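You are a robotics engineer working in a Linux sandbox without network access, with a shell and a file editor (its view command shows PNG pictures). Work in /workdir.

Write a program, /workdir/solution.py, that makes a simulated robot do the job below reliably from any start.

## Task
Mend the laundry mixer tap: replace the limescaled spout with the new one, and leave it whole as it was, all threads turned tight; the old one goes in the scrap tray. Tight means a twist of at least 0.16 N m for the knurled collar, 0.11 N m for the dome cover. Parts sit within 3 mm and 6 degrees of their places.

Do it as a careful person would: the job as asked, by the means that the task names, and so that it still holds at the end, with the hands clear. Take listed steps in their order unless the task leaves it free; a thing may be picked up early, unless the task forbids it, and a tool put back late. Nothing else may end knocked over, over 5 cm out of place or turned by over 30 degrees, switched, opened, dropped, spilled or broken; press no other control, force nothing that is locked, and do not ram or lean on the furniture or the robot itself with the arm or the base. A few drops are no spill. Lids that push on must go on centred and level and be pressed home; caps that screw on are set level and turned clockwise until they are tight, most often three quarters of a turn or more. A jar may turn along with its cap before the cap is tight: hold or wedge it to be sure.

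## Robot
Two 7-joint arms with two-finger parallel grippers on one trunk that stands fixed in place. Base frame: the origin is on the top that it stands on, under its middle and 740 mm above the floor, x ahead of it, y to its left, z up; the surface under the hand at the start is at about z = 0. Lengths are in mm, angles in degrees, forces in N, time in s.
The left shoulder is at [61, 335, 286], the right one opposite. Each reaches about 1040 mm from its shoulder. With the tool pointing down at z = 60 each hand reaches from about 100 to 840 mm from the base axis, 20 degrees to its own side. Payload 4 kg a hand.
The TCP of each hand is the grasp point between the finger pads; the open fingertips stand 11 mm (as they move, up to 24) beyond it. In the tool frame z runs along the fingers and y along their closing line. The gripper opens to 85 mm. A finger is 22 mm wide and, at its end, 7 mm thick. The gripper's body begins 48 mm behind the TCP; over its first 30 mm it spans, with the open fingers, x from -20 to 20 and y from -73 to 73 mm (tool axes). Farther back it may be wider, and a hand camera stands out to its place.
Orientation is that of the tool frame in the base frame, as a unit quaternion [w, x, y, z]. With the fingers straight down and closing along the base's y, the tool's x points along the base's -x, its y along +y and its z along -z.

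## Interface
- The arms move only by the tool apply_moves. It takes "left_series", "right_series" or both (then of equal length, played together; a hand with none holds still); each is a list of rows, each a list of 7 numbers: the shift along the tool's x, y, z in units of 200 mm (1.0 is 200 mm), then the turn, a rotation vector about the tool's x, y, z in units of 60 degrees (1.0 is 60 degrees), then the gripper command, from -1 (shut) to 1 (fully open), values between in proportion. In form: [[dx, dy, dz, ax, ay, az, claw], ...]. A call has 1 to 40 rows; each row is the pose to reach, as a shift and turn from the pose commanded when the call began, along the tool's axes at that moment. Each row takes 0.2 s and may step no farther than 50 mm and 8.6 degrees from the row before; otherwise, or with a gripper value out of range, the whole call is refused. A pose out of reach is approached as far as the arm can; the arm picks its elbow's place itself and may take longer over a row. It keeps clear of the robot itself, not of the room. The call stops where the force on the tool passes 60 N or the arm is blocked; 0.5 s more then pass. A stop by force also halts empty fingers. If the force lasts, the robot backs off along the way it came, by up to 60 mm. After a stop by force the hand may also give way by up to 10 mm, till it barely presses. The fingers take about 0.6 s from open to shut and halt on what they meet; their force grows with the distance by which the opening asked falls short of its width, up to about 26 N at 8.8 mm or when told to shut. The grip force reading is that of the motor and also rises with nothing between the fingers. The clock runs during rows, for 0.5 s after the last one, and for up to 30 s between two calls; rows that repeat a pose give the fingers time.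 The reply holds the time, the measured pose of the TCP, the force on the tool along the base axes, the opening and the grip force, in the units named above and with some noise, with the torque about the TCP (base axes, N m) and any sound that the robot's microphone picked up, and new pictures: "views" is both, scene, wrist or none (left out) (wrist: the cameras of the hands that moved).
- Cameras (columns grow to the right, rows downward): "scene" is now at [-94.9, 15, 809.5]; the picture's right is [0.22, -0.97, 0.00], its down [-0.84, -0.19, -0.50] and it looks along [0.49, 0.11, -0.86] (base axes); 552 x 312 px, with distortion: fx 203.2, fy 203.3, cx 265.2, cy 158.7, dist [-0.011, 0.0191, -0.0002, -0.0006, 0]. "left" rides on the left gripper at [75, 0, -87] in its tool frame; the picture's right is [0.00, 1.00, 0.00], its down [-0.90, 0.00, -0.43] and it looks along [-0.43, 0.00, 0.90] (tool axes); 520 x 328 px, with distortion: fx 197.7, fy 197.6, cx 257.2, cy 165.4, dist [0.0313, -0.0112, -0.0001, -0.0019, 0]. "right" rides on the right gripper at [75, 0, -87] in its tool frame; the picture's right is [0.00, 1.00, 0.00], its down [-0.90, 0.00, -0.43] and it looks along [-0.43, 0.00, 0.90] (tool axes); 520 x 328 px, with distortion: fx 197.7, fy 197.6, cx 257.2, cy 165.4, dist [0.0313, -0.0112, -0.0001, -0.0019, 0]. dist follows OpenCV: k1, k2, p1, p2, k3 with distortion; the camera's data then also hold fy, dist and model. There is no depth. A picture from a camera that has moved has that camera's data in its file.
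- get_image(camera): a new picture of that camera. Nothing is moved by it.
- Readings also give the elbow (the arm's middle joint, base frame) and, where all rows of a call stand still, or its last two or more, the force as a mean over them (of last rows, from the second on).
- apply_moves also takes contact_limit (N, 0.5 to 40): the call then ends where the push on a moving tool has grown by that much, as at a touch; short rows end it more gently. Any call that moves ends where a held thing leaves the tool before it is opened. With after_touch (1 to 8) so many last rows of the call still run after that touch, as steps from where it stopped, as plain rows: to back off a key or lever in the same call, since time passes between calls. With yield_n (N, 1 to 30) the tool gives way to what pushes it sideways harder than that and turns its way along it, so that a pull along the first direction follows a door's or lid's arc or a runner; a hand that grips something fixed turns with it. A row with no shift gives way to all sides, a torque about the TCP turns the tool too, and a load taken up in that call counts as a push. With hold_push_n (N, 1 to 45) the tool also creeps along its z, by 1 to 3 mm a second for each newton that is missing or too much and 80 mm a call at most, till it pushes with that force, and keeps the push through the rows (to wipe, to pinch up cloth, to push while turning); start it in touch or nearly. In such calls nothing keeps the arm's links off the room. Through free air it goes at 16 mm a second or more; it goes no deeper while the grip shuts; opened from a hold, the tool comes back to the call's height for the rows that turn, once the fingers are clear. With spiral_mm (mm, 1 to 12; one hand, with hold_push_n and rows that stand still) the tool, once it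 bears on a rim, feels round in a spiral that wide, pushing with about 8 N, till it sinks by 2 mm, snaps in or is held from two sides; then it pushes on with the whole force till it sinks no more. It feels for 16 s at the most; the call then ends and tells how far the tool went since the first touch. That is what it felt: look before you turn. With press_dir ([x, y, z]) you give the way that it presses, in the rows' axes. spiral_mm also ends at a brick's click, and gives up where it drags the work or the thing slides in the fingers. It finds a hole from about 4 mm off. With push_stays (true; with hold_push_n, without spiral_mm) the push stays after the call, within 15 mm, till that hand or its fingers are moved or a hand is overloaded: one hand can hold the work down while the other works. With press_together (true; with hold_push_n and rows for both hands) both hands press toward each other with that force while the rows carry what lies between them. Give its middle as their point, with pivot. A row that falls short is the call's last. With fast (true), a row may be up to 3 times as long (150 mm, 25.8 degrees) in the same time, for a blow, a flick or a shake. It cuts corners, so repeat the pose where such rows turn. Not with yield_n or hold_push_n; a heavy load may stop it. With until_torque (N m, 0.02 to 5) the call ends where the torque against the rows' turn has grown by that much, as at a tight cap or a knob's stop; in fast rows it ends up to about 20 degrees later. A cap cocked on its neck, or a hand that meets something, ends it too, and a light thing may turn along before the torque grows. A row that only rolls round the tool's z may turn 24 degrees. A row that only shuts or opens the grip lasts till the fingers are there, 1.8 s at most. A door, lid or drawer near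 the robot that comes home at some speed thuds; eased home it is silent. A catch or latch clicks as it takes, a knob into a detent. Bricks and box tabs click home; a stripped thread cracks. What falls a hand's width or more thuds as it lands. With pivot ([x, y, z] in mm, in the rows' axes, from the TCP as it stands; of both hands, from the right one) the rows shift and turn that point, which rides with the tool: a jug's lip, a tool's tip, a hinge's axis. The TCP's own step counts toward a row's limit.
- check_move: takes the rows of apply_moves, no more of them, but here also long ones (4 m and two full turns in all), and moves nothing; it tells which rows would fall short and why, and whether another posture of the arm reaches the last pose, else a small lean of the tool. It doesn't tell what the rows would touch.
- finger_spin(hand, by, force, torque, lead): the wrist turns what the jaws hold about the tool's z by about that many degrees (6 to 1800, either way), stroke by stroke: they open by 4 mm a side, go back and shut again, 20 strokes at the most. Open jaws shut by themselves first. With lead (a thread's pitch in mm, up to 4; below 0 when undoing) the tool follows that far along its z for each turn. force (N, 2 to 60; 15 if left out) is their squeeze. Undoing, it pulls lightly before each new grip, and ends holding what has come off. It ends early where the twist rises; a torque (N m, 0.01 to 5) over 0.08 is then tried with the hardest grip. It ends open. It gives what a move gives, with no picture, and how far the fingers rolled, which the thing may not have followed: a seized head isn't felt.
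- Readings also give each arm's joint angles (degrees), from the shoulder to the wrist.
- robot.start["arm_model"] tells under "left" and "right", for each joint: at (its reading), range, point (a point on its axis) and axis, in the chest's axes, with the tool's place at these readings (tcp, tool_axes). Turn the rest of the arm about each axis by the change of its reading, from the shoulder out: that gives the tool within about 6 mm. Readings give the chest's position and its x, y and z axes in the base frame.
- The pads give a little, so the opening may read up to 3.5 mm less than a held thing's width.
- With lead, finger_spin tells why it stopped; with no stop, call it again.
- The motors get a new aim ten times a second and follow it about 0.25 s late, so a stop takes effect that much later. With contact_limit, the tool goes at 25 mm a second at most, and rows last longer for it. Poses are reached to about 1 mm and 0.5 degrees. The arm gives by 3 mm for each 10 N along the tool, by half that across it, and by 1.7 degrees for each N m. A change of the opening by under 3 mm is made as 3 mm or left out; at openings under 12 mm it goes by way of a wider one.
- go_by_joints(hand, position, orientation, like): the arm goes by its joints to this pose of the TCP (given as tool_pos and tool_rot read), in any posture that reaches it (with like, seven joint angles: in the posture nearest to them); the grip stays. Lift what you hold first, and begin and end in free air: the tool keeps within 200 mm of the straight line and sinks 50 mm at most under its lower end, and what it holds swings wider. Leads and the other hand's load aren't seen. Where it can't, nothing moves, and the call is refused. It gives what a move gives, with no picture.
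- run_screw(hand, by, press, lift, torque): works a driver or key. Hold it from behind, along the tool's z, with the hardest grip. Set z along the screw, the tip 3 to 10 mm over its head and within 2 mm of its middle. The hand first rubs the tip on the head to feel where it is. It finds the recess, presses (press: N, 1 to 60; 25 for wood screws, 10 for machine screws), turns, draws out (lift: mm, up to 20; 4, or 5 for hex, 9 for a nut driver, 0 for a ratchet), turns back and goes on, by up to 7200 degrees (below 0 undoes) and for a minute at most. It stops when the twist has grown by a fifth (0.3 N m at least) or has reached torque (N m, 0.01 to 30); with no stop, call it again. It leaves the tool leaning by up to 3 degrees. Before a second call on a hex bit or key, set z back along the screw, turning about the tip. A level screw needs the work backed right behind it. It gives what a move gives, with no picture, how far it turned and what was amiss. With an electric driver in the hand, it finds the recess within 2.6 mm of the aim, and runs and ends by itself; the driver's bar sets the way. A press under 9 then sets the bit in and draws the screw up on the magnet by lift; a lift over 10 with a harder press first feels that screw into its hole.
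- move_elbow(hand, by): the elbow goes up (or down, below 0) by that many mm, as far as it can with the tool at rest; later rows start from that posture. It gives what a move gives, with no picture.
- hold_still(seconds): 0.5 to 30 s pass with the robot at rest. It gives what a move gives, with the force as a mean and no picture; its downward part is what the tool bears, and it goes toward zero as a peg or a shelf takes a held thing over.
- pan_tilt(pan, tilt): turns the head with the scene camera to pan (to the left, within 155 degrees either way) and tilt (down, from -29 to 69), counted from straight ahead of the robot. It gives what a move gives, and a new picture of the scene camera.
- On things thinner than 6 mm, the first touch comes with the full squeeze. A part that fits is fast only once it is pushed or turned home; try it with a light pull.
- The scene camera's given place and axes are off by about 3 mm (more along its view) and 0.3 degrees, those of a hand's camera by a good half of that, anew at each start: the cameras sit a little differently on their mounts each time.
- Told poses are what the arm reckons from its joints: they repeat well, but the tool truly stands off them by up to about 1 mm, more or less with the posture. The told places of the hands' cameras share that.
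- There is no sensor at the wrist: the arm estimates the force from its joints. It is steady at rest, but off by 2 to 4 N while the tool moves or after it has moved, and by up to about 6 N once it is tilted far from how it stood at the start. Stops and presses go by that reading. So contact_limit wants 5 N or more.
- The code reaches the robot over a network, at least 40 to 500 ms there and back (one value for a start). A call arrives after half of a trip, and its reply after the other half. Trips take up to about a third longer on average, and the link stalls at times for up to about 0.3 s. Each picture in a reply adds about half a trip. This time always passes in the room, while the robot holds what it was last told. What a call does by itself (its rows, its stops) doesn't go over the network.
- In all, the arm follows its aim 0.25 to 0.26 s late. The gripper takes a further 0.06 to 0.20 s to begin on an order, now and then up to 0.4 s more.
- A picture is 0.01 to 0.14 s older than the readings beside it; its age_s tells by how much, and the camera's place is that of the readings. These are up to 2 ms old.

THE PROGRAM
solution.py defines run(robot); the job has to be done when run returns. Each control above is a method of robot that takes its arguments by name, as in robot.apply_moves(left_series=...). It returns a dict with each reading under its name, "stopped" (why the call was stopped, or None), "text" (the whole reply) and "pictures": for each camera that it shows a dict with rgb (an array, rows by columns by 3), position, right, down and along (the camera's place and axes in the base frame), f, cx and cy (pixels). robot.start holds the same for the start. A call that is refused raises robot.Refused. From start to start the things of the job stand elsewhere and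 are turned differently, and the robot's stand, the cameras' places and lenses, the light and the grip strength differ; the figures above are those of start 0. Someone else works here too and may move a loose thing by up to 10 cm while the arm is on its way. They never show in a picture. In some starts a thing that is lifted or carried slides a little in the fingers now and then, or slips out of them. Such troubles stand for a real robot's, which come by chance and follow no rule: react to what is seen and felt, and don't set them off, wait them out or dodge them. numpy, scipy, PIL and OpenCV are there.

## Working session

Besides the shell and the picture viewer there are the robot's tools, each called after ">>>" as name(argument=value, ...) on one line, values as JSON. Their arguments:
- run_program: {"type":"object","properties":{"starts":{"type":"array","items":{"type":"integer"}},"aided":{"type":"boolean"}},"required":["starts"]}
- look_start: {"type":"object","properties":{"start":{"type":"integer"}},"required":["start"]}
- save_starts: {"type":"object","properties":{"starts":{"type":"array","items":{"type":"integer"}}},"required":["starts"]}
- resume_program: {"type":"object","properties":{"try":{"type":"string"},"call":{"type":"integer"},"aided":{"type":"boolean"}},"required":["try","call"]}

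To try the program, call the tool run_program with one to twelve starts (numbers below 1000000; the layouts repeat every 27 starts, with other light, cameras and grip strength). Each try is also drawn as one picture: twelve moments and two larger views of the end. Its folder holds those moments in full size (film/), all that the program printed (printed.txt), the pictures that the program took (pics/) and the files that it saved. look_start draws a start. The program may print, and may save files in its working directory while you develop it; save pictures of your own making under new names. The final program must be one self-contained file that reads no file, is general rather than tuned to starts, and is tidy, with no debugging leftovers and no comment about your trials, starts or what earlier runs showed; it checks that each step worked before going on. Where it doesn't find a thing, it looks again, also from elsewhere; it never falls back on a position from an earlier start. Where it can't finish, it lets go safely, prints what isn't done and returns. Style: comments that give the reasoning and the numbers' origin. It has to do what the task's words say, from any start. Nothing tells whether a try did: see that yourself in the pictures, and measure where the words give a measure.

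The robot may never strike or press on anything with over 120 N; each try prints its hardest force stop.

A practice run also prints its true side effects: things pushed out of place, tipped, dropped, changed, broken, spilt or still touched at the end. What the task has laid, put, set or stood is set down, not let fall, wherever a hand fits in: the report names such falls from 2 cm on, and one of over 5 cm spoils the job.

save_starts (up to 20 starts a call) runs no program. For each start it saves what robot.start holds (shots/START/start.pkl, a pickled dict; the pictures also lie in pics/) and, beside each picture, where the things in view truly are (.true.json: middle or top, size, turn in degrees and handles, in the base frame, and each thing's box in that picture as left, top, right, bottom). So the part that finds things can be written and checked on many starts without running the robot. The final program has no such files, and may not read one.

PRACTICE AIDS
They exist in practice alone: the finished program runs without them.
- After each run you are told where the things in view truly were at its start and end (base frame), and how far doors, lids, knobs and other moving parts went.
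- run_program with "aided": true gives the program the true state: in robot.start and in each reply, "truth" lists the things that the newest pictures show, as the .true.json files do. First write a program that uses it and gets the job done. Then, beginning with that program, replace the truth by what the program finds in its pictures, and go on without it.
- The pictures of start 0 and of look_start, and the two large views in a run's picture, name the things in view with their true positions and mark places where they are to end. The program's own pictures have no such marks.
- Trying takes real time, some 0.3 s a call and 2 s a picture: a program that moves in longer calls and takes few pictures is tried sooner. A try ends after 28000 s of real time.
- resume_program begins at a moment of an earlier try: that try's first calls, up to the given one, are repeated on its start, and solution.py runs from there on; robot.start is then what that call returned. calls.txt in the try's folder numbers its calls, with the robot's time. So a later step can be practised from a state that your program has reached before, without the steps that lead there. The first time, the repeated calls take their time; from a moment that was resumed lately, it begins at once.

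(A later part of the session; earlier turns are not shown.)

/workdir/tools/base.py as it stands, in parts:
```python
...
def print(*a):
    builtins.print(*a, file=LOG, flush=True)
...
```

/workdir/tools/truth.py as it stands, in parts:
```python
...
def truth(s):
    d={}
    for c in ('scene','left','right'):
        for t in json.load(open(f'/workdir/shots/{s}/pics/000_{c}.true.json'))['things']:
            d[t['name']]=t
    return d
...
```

```bash
cd /workdir; for d in $(ls -d runs/* | tail -3); do echo $d; grep -E '^(INHAND|LOCATE|TROUBLE|TRAY|SPOTS|SNAP|TIGHT|PULL|\[)|reach|heard' $d/log.txt | cut -c1-200 | head -100; done | head -130
```

```text
runs/017_start1
SPOTS left [array([510., 160.,   0.]), array([210., -50.,   0.]), array([ 160., -120.,    0.]), array([ 130., -200.,    0.])]
#47 t83 l move<job p 369.6 50.3 209.0 h 0.0 tl 0.0 -0.1 F -0.1 0.0 -1.4 Mz -0.09 w 44.8 g 40 J 59 21 23 101 -9 60 -33 heard: pop
INHAND tap handle off [0.4 0.3 7. ] tilt 0 yaw -180.0 w 44.8
INHAND tap handle up [0.3 0.1 6.8] tilt 0 yaw -180.0 w 44.8
INHAND tap handle down [0.5 0.9 4.8] tilt 4 yaw -180.0 w 44.8
PULL dome 4 0.0 [ 1.8  0.8 -4.9]
PULL dome 5 1.3 [ 1.8  1.1 -1.8]
PULL dome 6 2.1 [-0.2  1.  -0.1]
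INHAND dome cover off [-0.6  1.  13.8] tilt 0 yaw -75.3 w 46.5
INHAND dome cover up [-0.6  1.1 13.7] tilt 0 yaw -75.3 w 46.5
INHAND dome cover down [ 0.6  1.  13.3] tilt 0 yaw -75.2 w 46.5
PULL collar 4 0.0 [ 3.3  1.5 -4.7]
PULL collar 5 0.0 [ 3.6  0.7 -6. ]
PULL collar 6 0.0 [ 2.6  1.2 -5.1]
PULL collar 7 0.0 [ 1.3  1.9 -2.9]
PULL collar 8 1.4 [ 2.4  0.7 -1.8]
PULL collar 9 2.2 [ 0.   0.7 -0.2]
INHAND knurled collar off [-0.2  0.5 16.7] tilt 0 yaw -74.3 w 46.0
INHAND knurled collar up [-1.1  1.4 16.9] tilt 0 yaw -74.3 w 46.0
INHAND knurled collar down [ 0.2  0.9 17.4] tilt 0 yaw -74.3 w 46.0
INHAND glide ring off [-0.5  0.2 17.4] tilt 1 yaw -75.3 w 48.5
INHAND glide ring up [-1.  -0.5 18.1] tilt 1 yaw -75.3 w 48.5
#197 t314 l move<go<travel<job p 130.0 -200.1 168.7 h -82.5 tl 0.1 -0.1 F -0.3 0.3 0.4 Mz 0.05 w 48.5 g 40 J 49 62 -79 78 60 86 -41 left hand out of reach, approached as far as the arm can: row 4 (row
TROUBLE Trouble('the left arm did not arrive: out of reach')
[('new spout', [327.0, -179.0, 59.0], -123.0, 0), ('glide ring', [129.0, -199.0, 151.0], -68.0, 1), ('knurled collar', [159.0, -120.0, 6.0], -62.0, 0), ('dome cover', [209.0, -51.0, 9.0], -54.0, 0), (
[('new spout', [327.0, -179.0, 59.0], -123.0, 0), ('glide ring', [129.0, -199.0, 151.0], -68.0, 1), ('knurled collar', [159.0, -120.0, 6.0], -62.0, 0), ('dome cover', [209.0, -51.0, 9.0], -54.0, 0), (
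[('new spout', [327.0, -179.0, 59.0], -123.0, 0), ('glide ring', [129.0, -199.0, 151.0], -68.0, 1), ('knurled collar', [159.0, -120.0, 6.0], -62.0, 0), ('dome cover', [209.0, -51.0, 9.0], -54.0, 0), (
runs/017_start10
SPOTS right [array([190.,   0.,   0.]), array([340., -50.,   0.]), array([130., 150.,   0.]), array([510.,  50.,   0.])]
#49 t104 r move<job p 303.9 119.8 208.9 h 134.7 tl -0.0 -0.1 F 1.3 0.5 -0.6 Mz -0.16 w 44.8 g 38 J 36 40 -45 80 28 72 51 heard: pop
INHAND tap handle off [-0.1  0.2  7.9] tilt 0 yaw -180.0 w 44.8
INHAND tap handle up [0.5 0.  7.8] tilt 0 yaw -180.0 w 44.8
INHAND tap handle down [-0.4  0.4  7.7] tilt 0 yaw -180.0 w 44.8
PULL dome 4 0.0 [ 1.8  2.5 -3.1]
PULL dome 5 2.3 [-0.5  1.2 -0.4]
INHAND dome cover off [ 0.1 -0.  14.6] tilt 0 yaw -165.9 w 46.4
INHAND dome cover up [ 0.   0.3 14.2] tilt 0 yaw -165.9 w 46.4
INHAND dome cover down [ 0.1 -0.1 14.3] tilt 0 yaw -165.6 w 46.4
PULL collar 4 0.0 [-0.2 -1.9 -2.4]
PULL collar 5 0.0 [-0.5 -1.9 -2.6]
PULL collar 6 0.0 [-0.6 -1.1 -1.5]
PULL collar 7 0.0 [ 0.1  1.  -3.9]
PULL collar 8 1.8 [ 0.7 -0.2  0.4]
INHAND knurled collar off [ 1.2  0.3 17.9] tilt 1 yaw -164.9 w 46.0
INHAND knurled collar up [ 0.9  0.8 18. ] tilt 1 yaw -164.9 w 46.0
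INHAND knurled collar down [ 0.3 -0.5 17.3] tilt 0 yaw -165.9 w 46.0
INHAND glide ring off [-0.  -0.8 17.8] tilt 2 yaw -39.9 w 49.2
INHAND glide ring up [ 0.5 -0.9 17.8] tilt 2 yaw -39.9 w 49.2
INHAND glide ring down [ 1.1 -1.  17.7] tilt 1 yaw -40.6 w 49.2
INHAND limescaled spout grip [64.8  0.4 11.7] tilt 2 yaw -180.0 w 20.8
INHAND limescaled spout up [65.2 -0.2 12.6] tilt 2 yaw -180.0 w 20.8
TRAY [0. 0. 0.]
#207 t401 r move<go<job p 206.8 -198.1 119.4 h 115.0 tl -4.8 9.3 F 1.0 2.1 -3.1 Mz 0.02 w 20.8 g 38 J -92 -32 -86 145 -50 58 159 right hand out of reach, approached as far as the arm can: row 8 (row 8
TROUBLE Trouble('the right arm did not arrive: out of reach')
[('new spout', [559.0, 226.0, 59.0], 8.0, 0), ('glide ring', [511.0, 51.0, 4.0], 90.0, 0), ('knurled collar', [130.0, 151.0, 6.0], 6.0, 0), ('dome cover', [340.0, -50.0, 9.0], -30.0, 0), ('tap handle'
[('new spout', [559.0, 226.0, 59.0], 8.0, 0), ('glide ring', [511.0, 51.0, 4.0], 90.0, 0), ('knurled collar', [130.0, 151.0, 6.0], 6.0, 0), ('dome cover', [340.0, -50.0, 9.0], -30.0, 0), ('tap handle'
[('new spout', [559.0, 226.0, 59.0], 8.0, 0), ('glide ring', [511.0, 51.0, 4.0], 90.0, 0), ('knurled collar', [130.0, 151.0, 6.0], 6.0, 0), ('dome cover', [340.0, -50.0, 9.0], -30.0, 0), ('tap handle'
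runs/017_start21
SPOTS left [array([280.,  40.,   0.]), array([560.,  60.,   0.]), array([ 260., -150.,    0.]), array([330., 170.,   0.])]
#48 t86 l move<job p 419.8 -49.7 209.0 h -0.2 tl 0.0 -0.0 F -2.9 2.3 -0.1 Mz -0.14 w 44.8 g 40 J 46 34 -0 79 0 68 -46 heard: pop
INHAND tap handle off [0.2 0.3 7. ] tilt 0 yaw -180.0 w 44.8
INHAND tap handle up [0.1 0.5 7.1] tilt 0 yaw -180.0 w 44.8
INHAND tap handle down [0.4 0.2 6.5] tilt 0 yaw -180.0 w 44.8
PULL dome 4 0.0 [ 5.3  2.2 -2.4]
PULL dome 5 1.1 [ 2.  -0.8 -0.1]
PULL dome 6 2.4 [-1.4  3.2 -1.7]
INHAND dome cover off [-0.6  0.9 13.6] tilt 0 yaw -73.0 w 46.9
INHAND dome cover up [-0.9  0.3 14.2] tilt 0 yaw -73.0 w 46.9
INHAND dome cover down [-0.2  0.8 13.8] tilt 0 yaw -73.1 w 46.9
PULL collar 4 0.0 [ 2.   1.9 -1.9]
PULL collar 5 0.0 [ 2.2 -0.8 -3. ]
PULL collar 6 0.0 [ 0.5  1.9 -6.4]
PULL collar 7 0.1 [ 4.3  2.2 -2.5]
PULL collar 8 2.8 [ 0.6  2.3 -1.7]
INHAND knurled collar off [-0.8  1.1 17.1] tilt 0 yaw 167.0 w 46.5
INHAND knurled collar up [-0.9  0.9 17.2] tilt 0 yaw 167.0 w 46.5
INHAND knurled collar down [-0.4  1.1 17.4] tilt 0 yaw 166.7 w 46.5
INHAND glide ring off [-0.3  0.1 18.2] tilt 1 yaw -71.0 w 49.3
INHAND glide ring up [-0.7  0.1 18.4] tilt 1 yaw -71.0 w 49.3
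INHAND glide ring down [-1.1  0.3 18.5] tilt 1 yaw -75.5 w 48.3
INHAND limescaled spout grip [65.1 -0.  11.1] tilt 1 yaw -180.0 w 20.6
INHAND limescaled spout up [64.4  0.  11.6] tilt 1 yaw -180.0 w 20.6
TRAY [0. 0. 0.]
INHAND limescaled spout down [63.2  0.6 26.1] tilt 12 yaw -180.0 w 20.6
LOCATE new 250 [0. 0.] 0.0
LOCATE new 150 [0. 0.] 0.0
#232 t368 r move<feel<job p 252.7 -270.4 93.7 h 17.9 tl -0.2 -0.0 F 1.2 0.0 1.0 Mz 0.02 w 50.0 g 0 J -39 45 -87 145 62 53 -77 right hand out of reach, approached as far as the arm can: row 3 (row 3: j
INHAND new spout grip [62.7  0.4 36. ] tilt 0 yaw -179.9 w 0.0
INHAND new spout up [ 66.4   0.8 200.4] tilt 0 yaw -179.9 w 0.0
INHAND new spout over [-41.5 200.7 195.8] tilt 0 yaw -162.0 w 0.0
INHAND new spout in [-149.2  401.8  165.5] tilt 0 yaw -162.0 w 0.0
INHAND new spout seat [-149.5  401.1   62.5] tilt 0 yaw -162.0 w 0.0
LOCATE glide ring 170 [-1. -1.] 0
LOCATE glide ring 90 [0. 0.] 0
INHAND glide ring grip [-0.3  0.  18.6] tilt 0 yaw -74.5 w 48.3
INHAND glide ring up [-0.3  0.4 18.7] tilt 0 yaw -75.5 w 48.3
INHAND glide ring over [-1.2  0.5 18.3] tilt 0 yaw -75.0 w 48.3
INHAND glide ring in [-0.7  0.7 18.8] tilt 0 yaw -75.0 w 48.3
INHAND glide ring seat [-1.4  0.2 18. ] tilt 0 yaw -75.0 w 48.3
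LOCATE knurled collar 170 [-1.  0.] 0
LOCATE knurled collar 90 [0. 0.] 0
INHAND knurled collar grip [ 0.4  0.7 18.7] tilt 0 yaw 166.7 w 46.5
INHAND knurled collar up [ 0.1  0.2 24.8] tilt 0 yaw 165.7 w 45.8
INHAND knurled collar over [-0.7  0.7 23.9] tilt 1 yaw 165.0 w 45.8
INHAND knurled collar in [-0.7  0.4 24.6] tilt 1 yaw 165.0 w 45.8
INHAND knurled collar seat [-0.6  0.5 24.7] tilt 0 yaw 165.0 w 45.8
TIGHT collar 8 0.89 45.8 -107.6
TIGHT collar 8 1.2 46.5 -109.3
TIGHT collar 8 1.0 46.9 -111.9
TIGHT collar 8 0.82 47.2 -114.7
TIGHT collar 8 0.8 47.2 -117.2
TIGHT collar 8 0.71 47.6 -120.0
LOCATE dome cover 170 [-1. -1.] 0
LOCATE dome cover 90 [0. 0.] 0
INHAND dome cover grip [-0.1  0.7 14.5] tilt 0 yaw -73.1 w 46.5
INHAND dome cover up [ 0.1 -0.  14.2] tilt 0 yaw -73.1 w 46.5
INHAND dome cover over [-1.1  1.1 14.5] tilt 0 yaw -74.0 w 46.5
INHAND dome cover in [-0.9 -0.3 14.6] tilt 0 yaw -74.0 w 46.5
INHAND dome cover seat [-0.7  0.5 14.7] tilt 0 yaw -74.0 w 46.5
TIGHT dome 5 0.86 46.5 -107.0
TIGHT dome 5 1.15 46.9 -109.2
TIGHT dome 5 0.81 47.2 -112.0
TIGHT dome 5 0.8 47.6 -114.6
TIGHT dome 5 0.84 47.9 -117.3
TIGHT dome 5 0.65 47.9 -119.7
LOCATE tap handle 170 [1. 0.] 0
LOCATE tap handle 90 [0. 0.] 0
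INHAND tap handle grip [ 0.6 -0.1  6.7] tilt 0 yaw -180.0 w 44.8
INHAND tap handle up [0.7 0.1 6.9] tilt 0 yaw -180.0 w 44.8
```

```bash
cd /workdir && ls && wc -l src/* tools/* && cat src/a_head.py src/c_arm.py
```

```text
exp1.py
pics
runs
shots
solution.py
src
start0
tools
view
   40 src/a_head.py
  103 src/c_arm.py
  142 src/x_stubjob.py
   33 src/z_rec.py
   90 tools/base.py
   21 tools/geo.py
    2 tools/lg
   16 tools/show.py
    8 tools/truth.py
  455 total
import cv2
import numpy as np
from scipy.spatial.transform import Rotation

UP = np.array([0.0, 0.0, 1.0])
PITCH = 1.3
STEM_TOP = 189.0
CLEAR_Z = 250.0

class Trouble(Exception):
    pass

class Dropped(Trouble):
    pass

def wrap(angle):
    return (angle + 180.0) % 360.0 - 180.0

def along(heading):
    a = np.radians(heading)
    return np.array([np.cos(a), np.sin(a), 0.0])

def heading_of(v):
    return float(np.degrees(np.arctan2(v[1], v[0])))

def at(xy, z):
    return np.array([xy[0], xy[1], z], float)

def turned(rotvec):
    return Rotation.from_rotvec(rotvec, degrees=True).as_matrix()

def rotvec_of(R):
    return Rotation.from_matrix(R).as_rotvec(degrees=True)

def tip_length(opening):
    return np.sqrt(57.15 ** 2 - (opening / 2 - 5.3) ** 2) - 32.2

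def tool_axes(heading, lean=(0, 0, 0)):
    x = along(heading)
    return turned(lean) @ np.column_stack([x, np.cross(-UP, x), -UP])
class Arm:
    def __init__(self, robot, side):
        self.robot, self.side = robot, side
        self.sign = 1 if side == "left" else -1
        self.shoulder = np.array([61.0, 335.0 * self.sign, 0.0])
        self.read(robot.start)
        self.holding = robot.start[side + "_gripper_force"] > 10 and self.opening > 5
        self.claw = -1.0 if self.holding else min(1.0, self.opening / 42.5 - 1)
        self.heading = heading_of(self.pos - self.shoulder) - self.sign * self.joints[6]
        self.adopt()

    def read(self, reply):
        get = lambda key: reply[f"{self.side}_{key}"]
        w, x, y, z = get("tool_rot")
        self.R = Rotation.from_quat([x, y, z, w]).as_matrix()
        self.pos, self.force = np.array(get("tool_pos"), float), np.array(get("ft_force"), float)
        self.moment, self.joints = np.array(get("moment"), float), np.array(get("joint angles"), float)
        self.opening, self.text = get("opening"), reply["text"]

    def adopt(self):
        self.aim = self.pos.copy()
        axis = np.cross(-UP, self.R[:, 2])
        size = np.linalg.norm(axis)
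        self.lean = axis / max(size, 1e-9) * np.degrees(np.arctan2(size, -self.R[2, 2]))
        self.heading += wrap(heading_of(turned(-self.lean) @ self.R[:, 0]) - self.heading)

    def bearing(self, p):
        return heading_of(at(p, 0) - self.shoulder)

    def easy_heading(self, p, heading, period=360.0):
        b = self.bearing(p)
        return b + (heading - b + period / 2) % period - period / 2

    def _play(self, poses, **options):
        R0 = tool_axes(self.heading, self.lean)
        rows = [[*(R0.T @ (p - self.aim) / 200), *(rotvec_of(R0.T @ tool_axes(h, l)) / 60), self.claw]
                for p, h, l in poses]
        reply = self.robot.apply_moves(**{self.side + "_series": rows}, **options)
        self.read(reply)
        start, (self.aim, self.heading, self.lean) = self.aim, poses[-1]
        stop = reply["stopped"] or ("out of reach" if "out of reach" in self.text else None)
        way = self.aim - start
        if stop and "on the row's line" in self.text and way @ way > 0.01:
            self.aim = start + way * ((self.pos - start) @ way) / (way @ way)
        elif stop:
            self.adopt()
        if self.holding and self.opening < 5:
            self.holding = False
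            raise Dropped("it slipped out of the fingers")
        return stop

    def move(self, p=None, heading=None, lean=None, step=35.0, turn=8.0, **options):
        p = self.aim if p is None else np.asarray(p, float)
        heading = self.heading if heading is None else heading
        lean = self.lean if lean is None else np.asarray(lean, float)
        p0, h0, l0 = self.aim, self.heading, self.lean
        angle = abs(heading - h0) + np.linalg.norm(lean - l0)
        n = max(1, int(np.ceil(max(np.linalg.norm(p - p0) / step, angle / turn))))
        shares = np.arange(1, n + 1) / n
        if step > 15 and n > 1 and turn < 9:
            speeds = np.r_[0.3, 0.7, np.ones(n - 1), 0.7, 0.3]
            shares = np.cumsum(speeds) / speeds.sum()
        poses = [(p0 + s * (p - p0), h0 + s * (heading - h0), l0 + s * (lean - l0)) for s in shares]
        per_call = int(min(40, 170 * n / max(angle, 1.0)))
        for k in range(0, len(poses), per_call):
            stop = self._play(poses[k:k + per_call], **options)
            if stop:
                return stop
        return None

    def go(self, p, heading=None, lean=(0, 0, 0), step=35.0):
        stop = self.move(p, heading, lean, step)
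        if stop:
            raise Trouble(f"the {self.side} arm did not arrive: {stop}")
        self.aim = self.aim + 0.15 * (self.pos - self.aim)

    def travel(self, p, heading, z=CLEAR_Z, lean=(0, 0, 0)):
        if self.aim[2] < z - 1:
            self.go(at(self.aim, z), lean=self.lean)
        self.go(at(p, max(z, p[2])), self.easy_heading(p, heading), lean)
        if p[2] < z - 1:
            self.go(p, lean=lean)

    def feel(self, z, limit=6.0, step=1.5):
        return self.move(at(self.aim, z), step=step, contact_limit=limit)

    def jaws(self, opening):
        self.holding = False
        self.claw = float(np.clip(opening / 42.5 - 1, -1, 1))
        self._play([(self.aim, self.heading, self.lean)])

    def grasp(self, width):
        self.jaws(0)
        self.holding = abs(self.opening - width) < 3.0
        return self.holding

    def line_up(self, p):
        for rest in (8.0, 4.0, 0.0):
            miss = self.pos - self.aim
            self.move(p + rest * UP - at(miss, 0) * (rest < 8), step=12)

    def look(self):
        return self.robot.get_image(camera=self.side)
```

```bash
cd /workdir && cat src/z_rec.py src/x_stubjob.py && cat tools/geo.py tools/truth.py tools/show.py tools/lg
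```

```text
import pickle as _pk, sys as _sys, time as _time, os as _os
_LOG = open('log.txt', 'w')
def LOG(*a):
    print(*a, file=_LOG, flush=True)
class Rec:
    def __init__(s, robot):
        s._r = robot; s.start = robot.start; s.Refused = robot.Refused; s.n = 0; s.last = robot.start; s.t0 = _time.process_time()
        _os.makedirs('rec', exist_ok=True)
        _pk.dump(dict(robot.start), open('start.pkl', 'wb'))
        s.f = open('pics.pkl', 'wb')
    def __getattr__(s, name):
        f = getattr(s._r, name)
        def call(**kw):
            rep = f(**kw); s.n += 1
            fr = _sys._getframe(1); st = []
            while fr and len(st) < 6 and fr.f_code.co_name not in ('run', '<module>'):
                if fr.f_code.co_name not in ('_play', '<lambda>', '<listcomp>'): st.append(fr.f_code.co_name)
                fr = fr.f_back
            where = '<'.join(st[:4])
            if 'left_tool_pos' in rep: s.last = rep
            for cam, pic in (rep.get('pictures') or {}).items():
                d = dict(pic); ok, enc = cv2.imencode('.png', np.ascontiguousarray(d['rgb'])); d['rgb'] = enc
                d.update(n=s.n, cam=cam, where=where, truth=rep.get('truth'), state={k: v for k, v in s.last.items() if k not in ('pictures', 'truth', 'text', 'arm_model')})
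                _pk.dump(d, s.f); s.f.flush()
            if name == 'get_image':
                LOG('#%d pic %s %s' % (s.n, kw['camera'], where)); return rep
            side = kw.get('hand') or ('left' if 'left_series' in kw else 'right')
            w, x, y, z = rep[side + '_tool_rot']; R = Rotation.from_quat([x, y, z, w]).as_matrix()
            extra = [l[:110] for l in rep['text'].split('\n') if not l.startswith(('left_', 'right_', 'chest', 'head ', 't:', 'left joints', 'right joints'))]
            f1 = lambda v: ' '.join('%.1f' % x for x in v)
            LOG('#%d t%.0f %s %s p %s h %.1f tl %s F %s Mz %.2f w %.1f g %.0f J %s' % (s.n, rep['t'], side[0], where, f1(rep[side + '_tool_pos']), heading_of(R[:, 0]), f1(np.degrees(R[:2, 2])), f1(rep[side + '_ft_force']), rep[side + '_moment'][2], rep[side + '_opening'], rep[side + '_gripper_force'], ' '.join('%.0f' % j for j in rep[side + '_joint angles'])), *extra)
            return rep
        return call
PARTS = {'handle': ('tap handle', 45, 171, 28, 4), 'dome': ('dome cover', 48, 151, 18, 2), 'collar': ('knurled collar', 47, 139, 12, 2), 'ring': ('glide ring', 50, 130.5, 8, 1.2)}
def tr(rep, name):
    for t in rep['truth']:
        if t['name'] == name:
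            c = np.array(t.get('centre', t.get('top')), float); d = t['yaw'] - 90
            off = {'tap handle': 38, 'new spout': 78, 'limescaled spout': 78}.get(name, 0)
            return c - along(d) * off, d, t
    return None, None, None
def inhand(arm, name, tag):
    c, d, t = tr(arm.look(), name)
    if c is None: LOG('INHAND', name, tag, 'not seen'); return None
    o = arm.R.T @ (c - arm.pos)
    LOG('INHAND', name, tag, np.round(o, 1), 'tilt', t['tilt'], 'yaw', round(wrap(d - arm.heading), 1), 'w', arm.opening)
    return c - arm.pos, d
def park(arm):
    arm.travel([300, 440 * arm.sign, 420], 90 - 90 * arm.sign + 0 if False else arm.bearing([300, 440 * arm.sign]), z=max(arm.aim[2], 330))
def locate(arm, name, xy, heading, z0):
    for z in (170, z0):
        arm.travel(at(xy, z) - along(heading) * 30 * (z > 150), heading, z=CLEAR_Z if z > 150 else z0)
        c, d, t = tr(arm.look(), name)
        LOG('LOCATE', name, z, np.round(c[:2] - xy[:2], 1), t['tilt'])
        xy = c
    return c, d
def run(robot):
    robot = Rec(robot)
    try: job(robot)
    except Trouble as e:
        LOG('TROUBLE', repr(e)); print('TROUBLE', repr(e))
        robot.hold_still(seconds=2)
        for c in ('scene', 'left', 'right'): rep = robot.get_image(camera=c); LOG([(t['name'], t.get('centre'), t['yaw'], t.get('tilt')) for t in rep['truth']])
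def job(robot):
    L, R = Arm(robot, 'left'), Arm(robot, 'right')
    s = robot.start
    tap, fwd, _ = tr(s, 'tap handle'); tap = at(tr(s, 'dome cover')[0], 0)
    tray, td, _ = tr(s, 'mixer scrap'); new, nd, _ = tr(s, 'new spout')
    park(L); park(R); robot.get_image(camera='scene')
    for arm in (L, R):
        b = arm.bearing(tap)
        for dh, z in ((0, 380), (-120, 380), (-120, 250), (-40, 250), (40, 250), (120, 250), (120, 380)):
            arm.go(at(tap, z) - along(b + dh) * 70, b + dh); arm.look()
        park(arm)
    bin_arm, new_arm = (L, R) if tray[1] > new[1] else (R, L)
    cands = []
    for x in range(120, 640, 10):
        for y in range(-200, 210, 10):
            p = np.array([x, y, 0.]); u = np.array([along(fwd), along(fwd + 90)]) @ (p - tap)
            if u[0] > 400 or u[0] < -350: continue
            if abs(u[0]) < 75 + 65 and abs(u[1]) < 100 + 65: continue
            if 0 < u[0] < 270 and abs(u[1]) < 90: continue
            if u[0] < 0 and u[1] > -100: continue
            v = np.array([along(td), along(td + 90)]) @ (p - tray)
            if abs(v[0]) < 135 + 55 and abs(v[1]) < 80 + 55: continue
            v = np.array([along(nd), along(nd + 90)]) @ (p - new)
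            if abs(v[0] - 70) < 115 + 60 and abs(v[1]) < 40 + 70: continue
            if np.hypot(x, y) < 170: continue
            cands.append(p)
    best = None
    for arm in (L, R):
        c = sorted([p for p in cands if 280 < np.linalg.norm(p - arm.shoulder) < 660], key=lambda p: np.linalg.norm(p - tap))
        spots = []
        for p in c:
            if all(np.linalg.norm(p - q) > (130 if i == 0 else 85) for i, q in enumerate(spots)): spots.append(p)
        if len(spots) >= 4:
            cost = sum(np.linalg.norm(p - tap) for p in spots[:4])
            if best is None or cost < best[0]: best = cost, arm, spots[:4]
    _, A, spots = best
    LOG('SPOTS', A.side, spots)
    spot = dict(zip(PARTS, spots)); hd = {}
    for key, (name, w, z0, h, deep) in PARTS.items():
        gz = z0 + deep + tip_length(w)
        H = A.easy_heading(tap, fwd + 180, 180) if key == 'handle' else A.bearing(tap) - 60
        A.travel(at(tap, CLEAR_Z), H); A.jaws(w + 16); A.look()
        A.go(at(tap, gz + 35)); A.look(); A.line_up(at(tap, gz + 20)); A.feel(gz, step=4)
        A.grasp(w)
        if key == 'handle':
            A.move(A.aim + 12 * UP, step=1); 
        if key in ('dome', 'collar'):
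            for k in range(14):
                z = gz + k * PITCH / 3
                A.move(at(tap, z + PITCH / 3), H + 120, turn=12, step=10)
                if k >= 4:
                    z1 = A.pos[2]; A.move(A.aim + 2.5 * UP)
                    LOG('PULL', key, k, round(A.pos[2] - z1, 1), A.force)
                    if A.pos[2] - z1 > 1.5: break
                    A.move(A.aim - 2.5 * UP)
                A.jaws(w + 14); A.move(heading=H, turn=20, step=10); A.grasp(w)
        inhand(A, name, 'off')
        A.move(at(A.aim, gz + STEM_TOP - z0 + 5), step=4, contact_limit=12)
        A.go(at(A.aim, CLEAR_Z - 10)); inhand(A, name, 'up')
        hd[key] = A.easy_heading(spot[key], A.heading if key == 'handle' else A.bearing(spot[key]))
        A.travel(at(spot[key], 45), hd[key], z=CLEAR_Z - 10); inhand(A, name, 'down')
        A.feel(15); A.jaws(w + 16); A.go(at(A.aim, 100)); A.look()
    if A is not bin_arm: park(A)
    B = bin_arm
    g = tap + along(fwd) * 65
    B.travel(at(g, CLEAR_Z), fwd + 180); B.jaws(50); B.look(); B.go(at(g, 170)); B.look(); B.feel(128, step=4); B.grasp(21); inhand(B, 'limescaled spout', 'grip')
    B.move(at(g, 245), step=5, contact_limit=14); B.go(at(g, 260)); inhand(B, 'limescaled spout', 'up')
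    H = B.easy_heading(tray, td, 180)
    B.travel(at(tray, 260) + along(H) * 13, H); r = B.look(); t2 = tr(r, 'mixer scrap')[0]; LOG('TRAY', t2 - tray); tray = t2
    B.go(at(tray, 110) + along(H) * 13, lean=along(H - 90) * 11); inhand(B, 'limescaled spout', 'down')
    B.go(at(B.aim, 60), lean=B.lean); B.feel(25); B.look(); B.jaws(45); B.go(at(B.aim, 200)); B.look(); park(B)
    B = new_arm
    B.travel(at(new + along(nd) * 65, 250), nd + 180); B.jaws(50)
    for z in (250, 150):
        B.go(at(new + along(nd) * 65, z), B.easy_heading(new, nd + 180)); c, d, t = tr(B.look(), 'new spout'); LOG('LOCATE new', z, np.round(c - new, 1)[:2], d - nd); new, nd = c, d
    g = new + along(nd) * 65
    B.go(at(g, 120), B.easy_heading(new, nd + 180)); B.line_up(at(g, 100)); B.feel(70, step=4); B.grasp(21); inhand(B, 'new spout', 'grip')
    B.move(at(g, 100), step=5); B.go(at(g, 260)); inhand(B, 'new spout', 'up')
    g = tap + along(fwd) * 65
    B.travel(at(g, 255), fwd + 180); o, d = inhand(B, 'new spout', 'over')
    B.line_up(at(tap - o, 225)); inhand(B, 'new spout', 'in'); B.feel(140, step=3); B.feel(122); inhand(B, 'new spout', 'seat'); B.jaws(45); B.go(at(B.aim, CLEAR_Z)); B.look()
    if B is not A: park(B)
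    for key in list(PARTS)[::-1]:
        name, w, z0, h, deep = PARTS[key]
        A.jaws(w + 22)
        c, d = locate(A, name, spot[key], hd[key], 90)
        gz = deep + tip_length(w)
        A.go(at(c, 70), A.easy_heading(c, d, 180) if key == 'handle' else None); A.line_up(at(c, gz + 25)); A.feel(gz, step=4); A.look(); A.grasp(w); inhand(A, name, 'grip')
        A.go(at(A.aim, CLEAR_Z - 10)); inhand(A, name, 'up')
        H = A.easy_heading(tap, A.heading + wrap(fwd - d)) if key == 'handle' else A.bearing(tap) + 60
        A.travel(at(tap, CLEAR_Z - 10), H, z=CLEAR_Z - 10); o, d = inhand(A, name, 'over')
        A.line_up(at(tap - o, STEM_TOP + gz + 3)); inhand(A, name, 'in')
        A.feel(z0 + gz - 4, step=2); inhand(A, name, 'seat')
        A.jaws(w + 14)
        if key in ('dome', 'collar'):
            for k in range(16):
                z = z0 + gz + max(0, (3 if key == 'collar' else 2) * PITCH - k * PITCH / 3)
                A.move(at(tap, z), H, turn=20, step=10); A.grasp(w)
                stop = A.move(at(tap, z - PITCH / 3), H - 120, turn=12, step=10, until_torque=0.3)
                if stop:
                    for i in range(6): A.move(heading=A.heading - 2.5); LOG('TIGHT', key, k, A.moment[2], A.opening, round(heading_of(A.R[:, 0]), 1))
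                A.jaws(w + 14)
                if stop: break
        A.go(at(A.aim, CLEAR_Z)); A.look()
        if key == 'handle':
            A.jaws(0); A.go(at(tap, 232)); A.feel(215)
            for i in range(14):
                A.move(A.aim - 1.5 * UP)
                if 'snap' in A.text or A.force[2] > 40: break
            LOG('SNAP', A.force, 'snap' in A.text)
            A.go(at(A.aim, 300)); A.jaws(85); A.look()
    park(A)
import numpy as np, cv2, pickle
def project(pic,P):
    P=np.asarray(P,float)-pic['position']
    z=P@pic['along']; x=(P@pic['right'])/z; y=(P@pic['down'])/z
    k1,k2,p1,p2,k3=pic['dist']; r2=np.minimum(x*x+y*y,3); f=1+k1*r2+k2*r2*r2
    u=x*f+2*p1*x*y+p2*(r2+2*x*x); v=y*f+p1*(r2+2*y*y)+2*p2*x*y
    return np.stack([u*pic['f']+pic['cx'],v*pic['fy']+pic['cy']],-1)
def ortho(pic,o,ex,ey,xr,yr,s,grid=10,lab=20):
    xs=np.arange(xr[0],xr[1],1/s); ys=np.arange(yr[1],yr[0],-1/s)
    X,Y=np.meshgrid(xs,ys)
    uv=project(pic,np.array(o)+X[...,None]*np.array(ex)+Y[...,None]*np.array(ey)).astype(np.float32)
    im=cv2.remap(pic['rgb'][:,:,::-1].copy(),uv[...,0],uv[...,1],cv2.INTER_CUBIC)
    if grid:
        for x in range(int(np.ceil(xr[0]/grid))*grid,int(xr[1]),grid):
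            for y in range(int(np.ceil(yr[0]/grid))*grid,int(yr[1]),grid):
                cv2.circle(im,(int(round((x-xr[0])*s)),int(round((yr[1]-y)*s))),1,(0,255,0),-1)
            if x%lab==0: cv2.putText(im,str(x),(int((x-xr[0])*s)-8,12),0,0.4,(0,255,255))
        for y in range(int(np.ceil(yr[0]/grid))*grid,int(yr[1]),grid):
            if y%lab==0: cv2.putText(im,str(y),(0,int((yr[1]-y)*s)+4),0,0.4,(0,255,255))
    return im
L=lambda f: pickle.load(open(f,'rb'))
import json,glob,pickle
def truth(s):
    d={}
    for c in ('scene','left','right'):
        for t in json.load(open(f'/workdir/shots/{s}/pics/000_{c}.true.json'))['things']:
            d[t['name']]=t
    return d
def start(s): return pickle.load(open(f'/workdir/shots/{s}/start.pkl','rb'))
import sys, pickle, numpy as np, cv2
def load(f):
    if f.endswith('.pkl'): return pickle.load(open(f,'rb'))['rgb'][:,:,::-1]
    return cv2.imread(f)
def grid(ims,cols,scale,out,flip=True,crop=None):
    if flip: ims=[i[::-1,::-1] for i in ims]
    if crop: ims=[i[crop[1]:crop[3],crop[0]:crop[2]] for i in ims]
    ims=[cv2.resize(np.ascontiguousarray(i),None,fx=scale,fy=scale,interpolation=cv2.INTER_CUBIC) for i in ims]
    h=max(i.shape[0] for i in ims); w=max(i.shape[1] for i in ims)
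    ims=[cv2.copyMakeBorder(i,0,h-i.shape[0],0,w-i.shape[1],cv2.BORDER_CONSTANT) for i in ims]
    while len(ims)%cols: ims.append(np.zeros_like(ims[0]))
    cv2.imwrite(out,np.vstack([np.hstack(ims[r:r+cols]) for r in range(0,len(ims),cols)]))
if __name__=='__main__':
    import argparse
    ap=argparse.ArgumentParser(); ap.add_argument('f',nargs='+'); ap.add_argument('-c',type=int,default=2); ap.add_argument('-s',type=float,default=1.5); ap.add_argument('-o',default='/workdir/view/a.png'); ap.add_argument('--noflip',action='store_true'); ap.add_argument('--crop',type=int,nargs=4)
    a=ap.parse_args(); grid([load(f) for f in a.f],a.c,a.s,a.o,not a.noflip,a.crop)
#!/bin/bash
cat $(ls -d /workdir/runs/* | tail -1)/log.txt | cut -c1-${1:-330}
```

```bash
cd /workdir && ls runs | tail -5; ls runs/017_start1; cat shots/1/pics/000_scene.true.json | head -c 3000; echo; python3 -c "
import sys; sys.path.insert(0,'tools')
from truth import *
for s in range(27):
    t=truth(s)
    print(s, ' | '.join('%s %s %s'%(k[:9], [round(x) for x in v.get('centre',v.get('top'))[:2]], round(v['yaw'])) for k,v in t.items() if k in ('dome cover','new spout','mixer scrap') or 'leaf' in k or 'stand' in k))
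print(list(t))
"
```

```text
015_start0
016_start0
017_start1
017_start10
017_start21
calls.txt
film
film.png
log.txt
pics
pics.pkl
printed.txt
rec
solution.py
start.pkl
{"time_s": 0.0, "things": [{"name": "new spout", "centre": [327.0, -179.0, 59.0], "size": [48.0, 204.0, 77.0], "yaw": -123.0, "tilt": 0, "foot_top_z": [20.0, 97.0], "box": [318, 154, 355, 193]}, {"name": "glide ring", "centre": [369.0, 50.0, 134.0], "size": [50.0, 50.0, 8.0], "yaw": -90.0, "tilt": 1, "foot_top_z": [130.0, 139.0]}, {"name": "knurled collar", "centre": [370.0, 50.0, 145.0], "size": [48.0, 48.0, 12.0], "yaw": -90.0, "tilt": 0, "foot_top_z": [139.0, 151.0]}, {"name": "dome cover", "centre": [370.0, 50.0, 160.0], "size": [48.0, 48.0, 18.0], "yaw": -90.0, "tilt": 0, "foot_top_z": [151.0, 169.0], "box": [271, 138, 285, 146]}, {"name": "tap handle", "centre": [332.0, 50.0, 190.0], "size": [45.0, 121.0, 40.0], "yaw": -90.0, "tilt": 0, "foot_top_z": [171.0, 210.0], "box": [272, 128, 286, 156]}, {"name": "limescaled spout", "centre": [291.0, 50.0, 117.0], "size": [48.0, 204.0, 77.0], "yaw": -90.0, "tilt": 1, "foot_top_z": [77.0, 158.0], "box": [266, 146, 284, 191]}, {"name": "mixer scrap", "top": [319.0, 386.0, 4.0], "size": [154.0, 264.0], "yaw": -110.0}, {"name": "spout stand", "centre": [336.0, -185.0, 24.0], "size": [80.0, 225.0, 48.0], "yaw": -123.0, "tilt": 0, "foot_top_z": [0.0, 48.0], "box": [308, 153, 359, 205]}, {"name": "leaflet", "centre": [616.0, -220.0, 133.0], "size": [420.0, 193.0, 265.0], "yaw": -98.0, "tilt": 0, "foot_top_z": [0.0, 265.0], "box": [294, 55, 429, 155]}, {"name": "scrap tray", "centre": [319.0, 386.0, 14.0], "size": [160.0, 270.0, 28.0], "yaw": -110.0, "tilt": 0, "foot_top_z": [0.0, 28.0], "box": [157, 125, 228, 193]}]}
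0 new spout [301, -201] -109 | dome cove [420, 0] -90 | mixer scr [467, 304] -59 | spout sta [311, -204] -109 | leaflet [610, -319] -88
1 new spout [327, -179] -123 | dome cove [370, 50] -90 | mixer scr [319, 386] -110 | spout sta [336, -185] -123 | leaflet [616, -220] -98
2 new spout [276, -236] -116 | dome cove [420, -50] -90 | mixer scr [337, 257] -106
3 new spout [371, -235] -97 | dome cove [420, -50] -90 | mixer scr [272, 163] -72 | spout sta [381, -237] -97
4 new spout [411, -256] -121 | dome cove [420, -50] -90 | mixer scr [274, 266] -101 | spout sta [420, -262] -121
5 new spout [290, -263] -79 | dome cove [270, -100] -90 | mixer scr [268, 165] -97
6 new spout [304, -239] -98 | dome cove [420, -50] -90 | mixer scr [475, 285] -68 | spout sta [315, -240] -98 | leaflet [678, -353] -96
7 new spout [346, -219] -119 | dome cove [320, 0] -90 | mixer scr [355, 260] -79 | spout sta [355, -224] -119 | leaflet [590, -247] -89
8 new spout [257, -271] -69 | dome cove [420, -50] -90 | mixer scr [514, 207] -91 | spout sta [267, -268] -69
9 new spout [456, -264] -88 | dome cove [420, -50] -90 | mixer scr [287, 184] -93
10 new spout [559, 226] 8 | dome cove [304, 120] 45 | mixer scr [211, -211] 25
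11 new spout [436, -227] -101 | dome cove [420, -50] -90 | mixer scr [366, 188] -62
12 new spout [298, -245] -120 | dome cove [370, -50] -90 | mixer scr [459, 174] -122 | spout sta [307, -250] -120
13 new spout [273, -266] -61 | dome cove [370, 0] -90 | mixer scr [318, 281] -97
14 new spout [320, -278] -59 | dome cove [370, 0] -90 | mixer scr [296, 319] -72 | spout sta [329, -273] -59 | leaflet [641, -210] -81
15 new spout [222, -115] -89 | dome cove [270, 50] -90 | mixer scr [306, 315] -117 | leaflet [485, -173] -87 | spout sta [233, -114] -89
16 new spout [298, -248] -110 | dome cove [420, -50] -90 | mixer scr [328, 240] -96
17 new spout [227, -397] -80 | dome cove [370, -150] -90 | mixer scr [216, 121] -103 | leaflet [559, -488] -84 | spout sta [237, -395] -80
18 new spout [223, -171] -86 | dome cove [320, 50] -90 | mixer scr [308, 365] -114 | leaflet [520, -219] -107
19 new spout [344, -291] -89 | dome cove [370, -100] -90 | mixer scr [264, 123] -77 | spout sta [355, -290] -89
20 new spout [336, -310] -71 | dome cove [320, -50] -90 | mixer scr [339, 237] -72 | spout sta [346, -306] -71
21 new spout [239, -275] -72 | dome cove [420, -50] -90 | mixer scr [512, 244] -82
22 new spout [406, -376] -83 | dome cove [370, -100] -90 | mixer scr [241, 127] -104
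23 new spout [295, -303] -67 | dome cove [420, -50] -90 | mixer scr [505, 261] -97
24 new spout [246, -183] -95 | dome cove [420, 50] -90 | mixer scr [292, 286] -106 | spout sta [256, -184] -95 | leaflet [673, -157] -93
25 new spout [333, -261] -78 | dome cove [420, -50] -90 | mixer scr [290, 193] -99 | spout sta [343, -259] -78
26 new spout [273, -356] -87 | dome cove [420, -100] -90 | mixer scr [369, 132] -61
['new spout', 'glide ring', 'knurled collar', 'dome cover', 'tap handle', 'limescaled spout', 'mixer scrap', 'scrap tray']
```

```bash
cd /workdir && python3 tools/show.py shots/{0,1,2,3,4,5,6,7,8,9,10,11}/pics/000_scene.png -c 3 -s 1.1 --noflip
```

```text
(no output)
```

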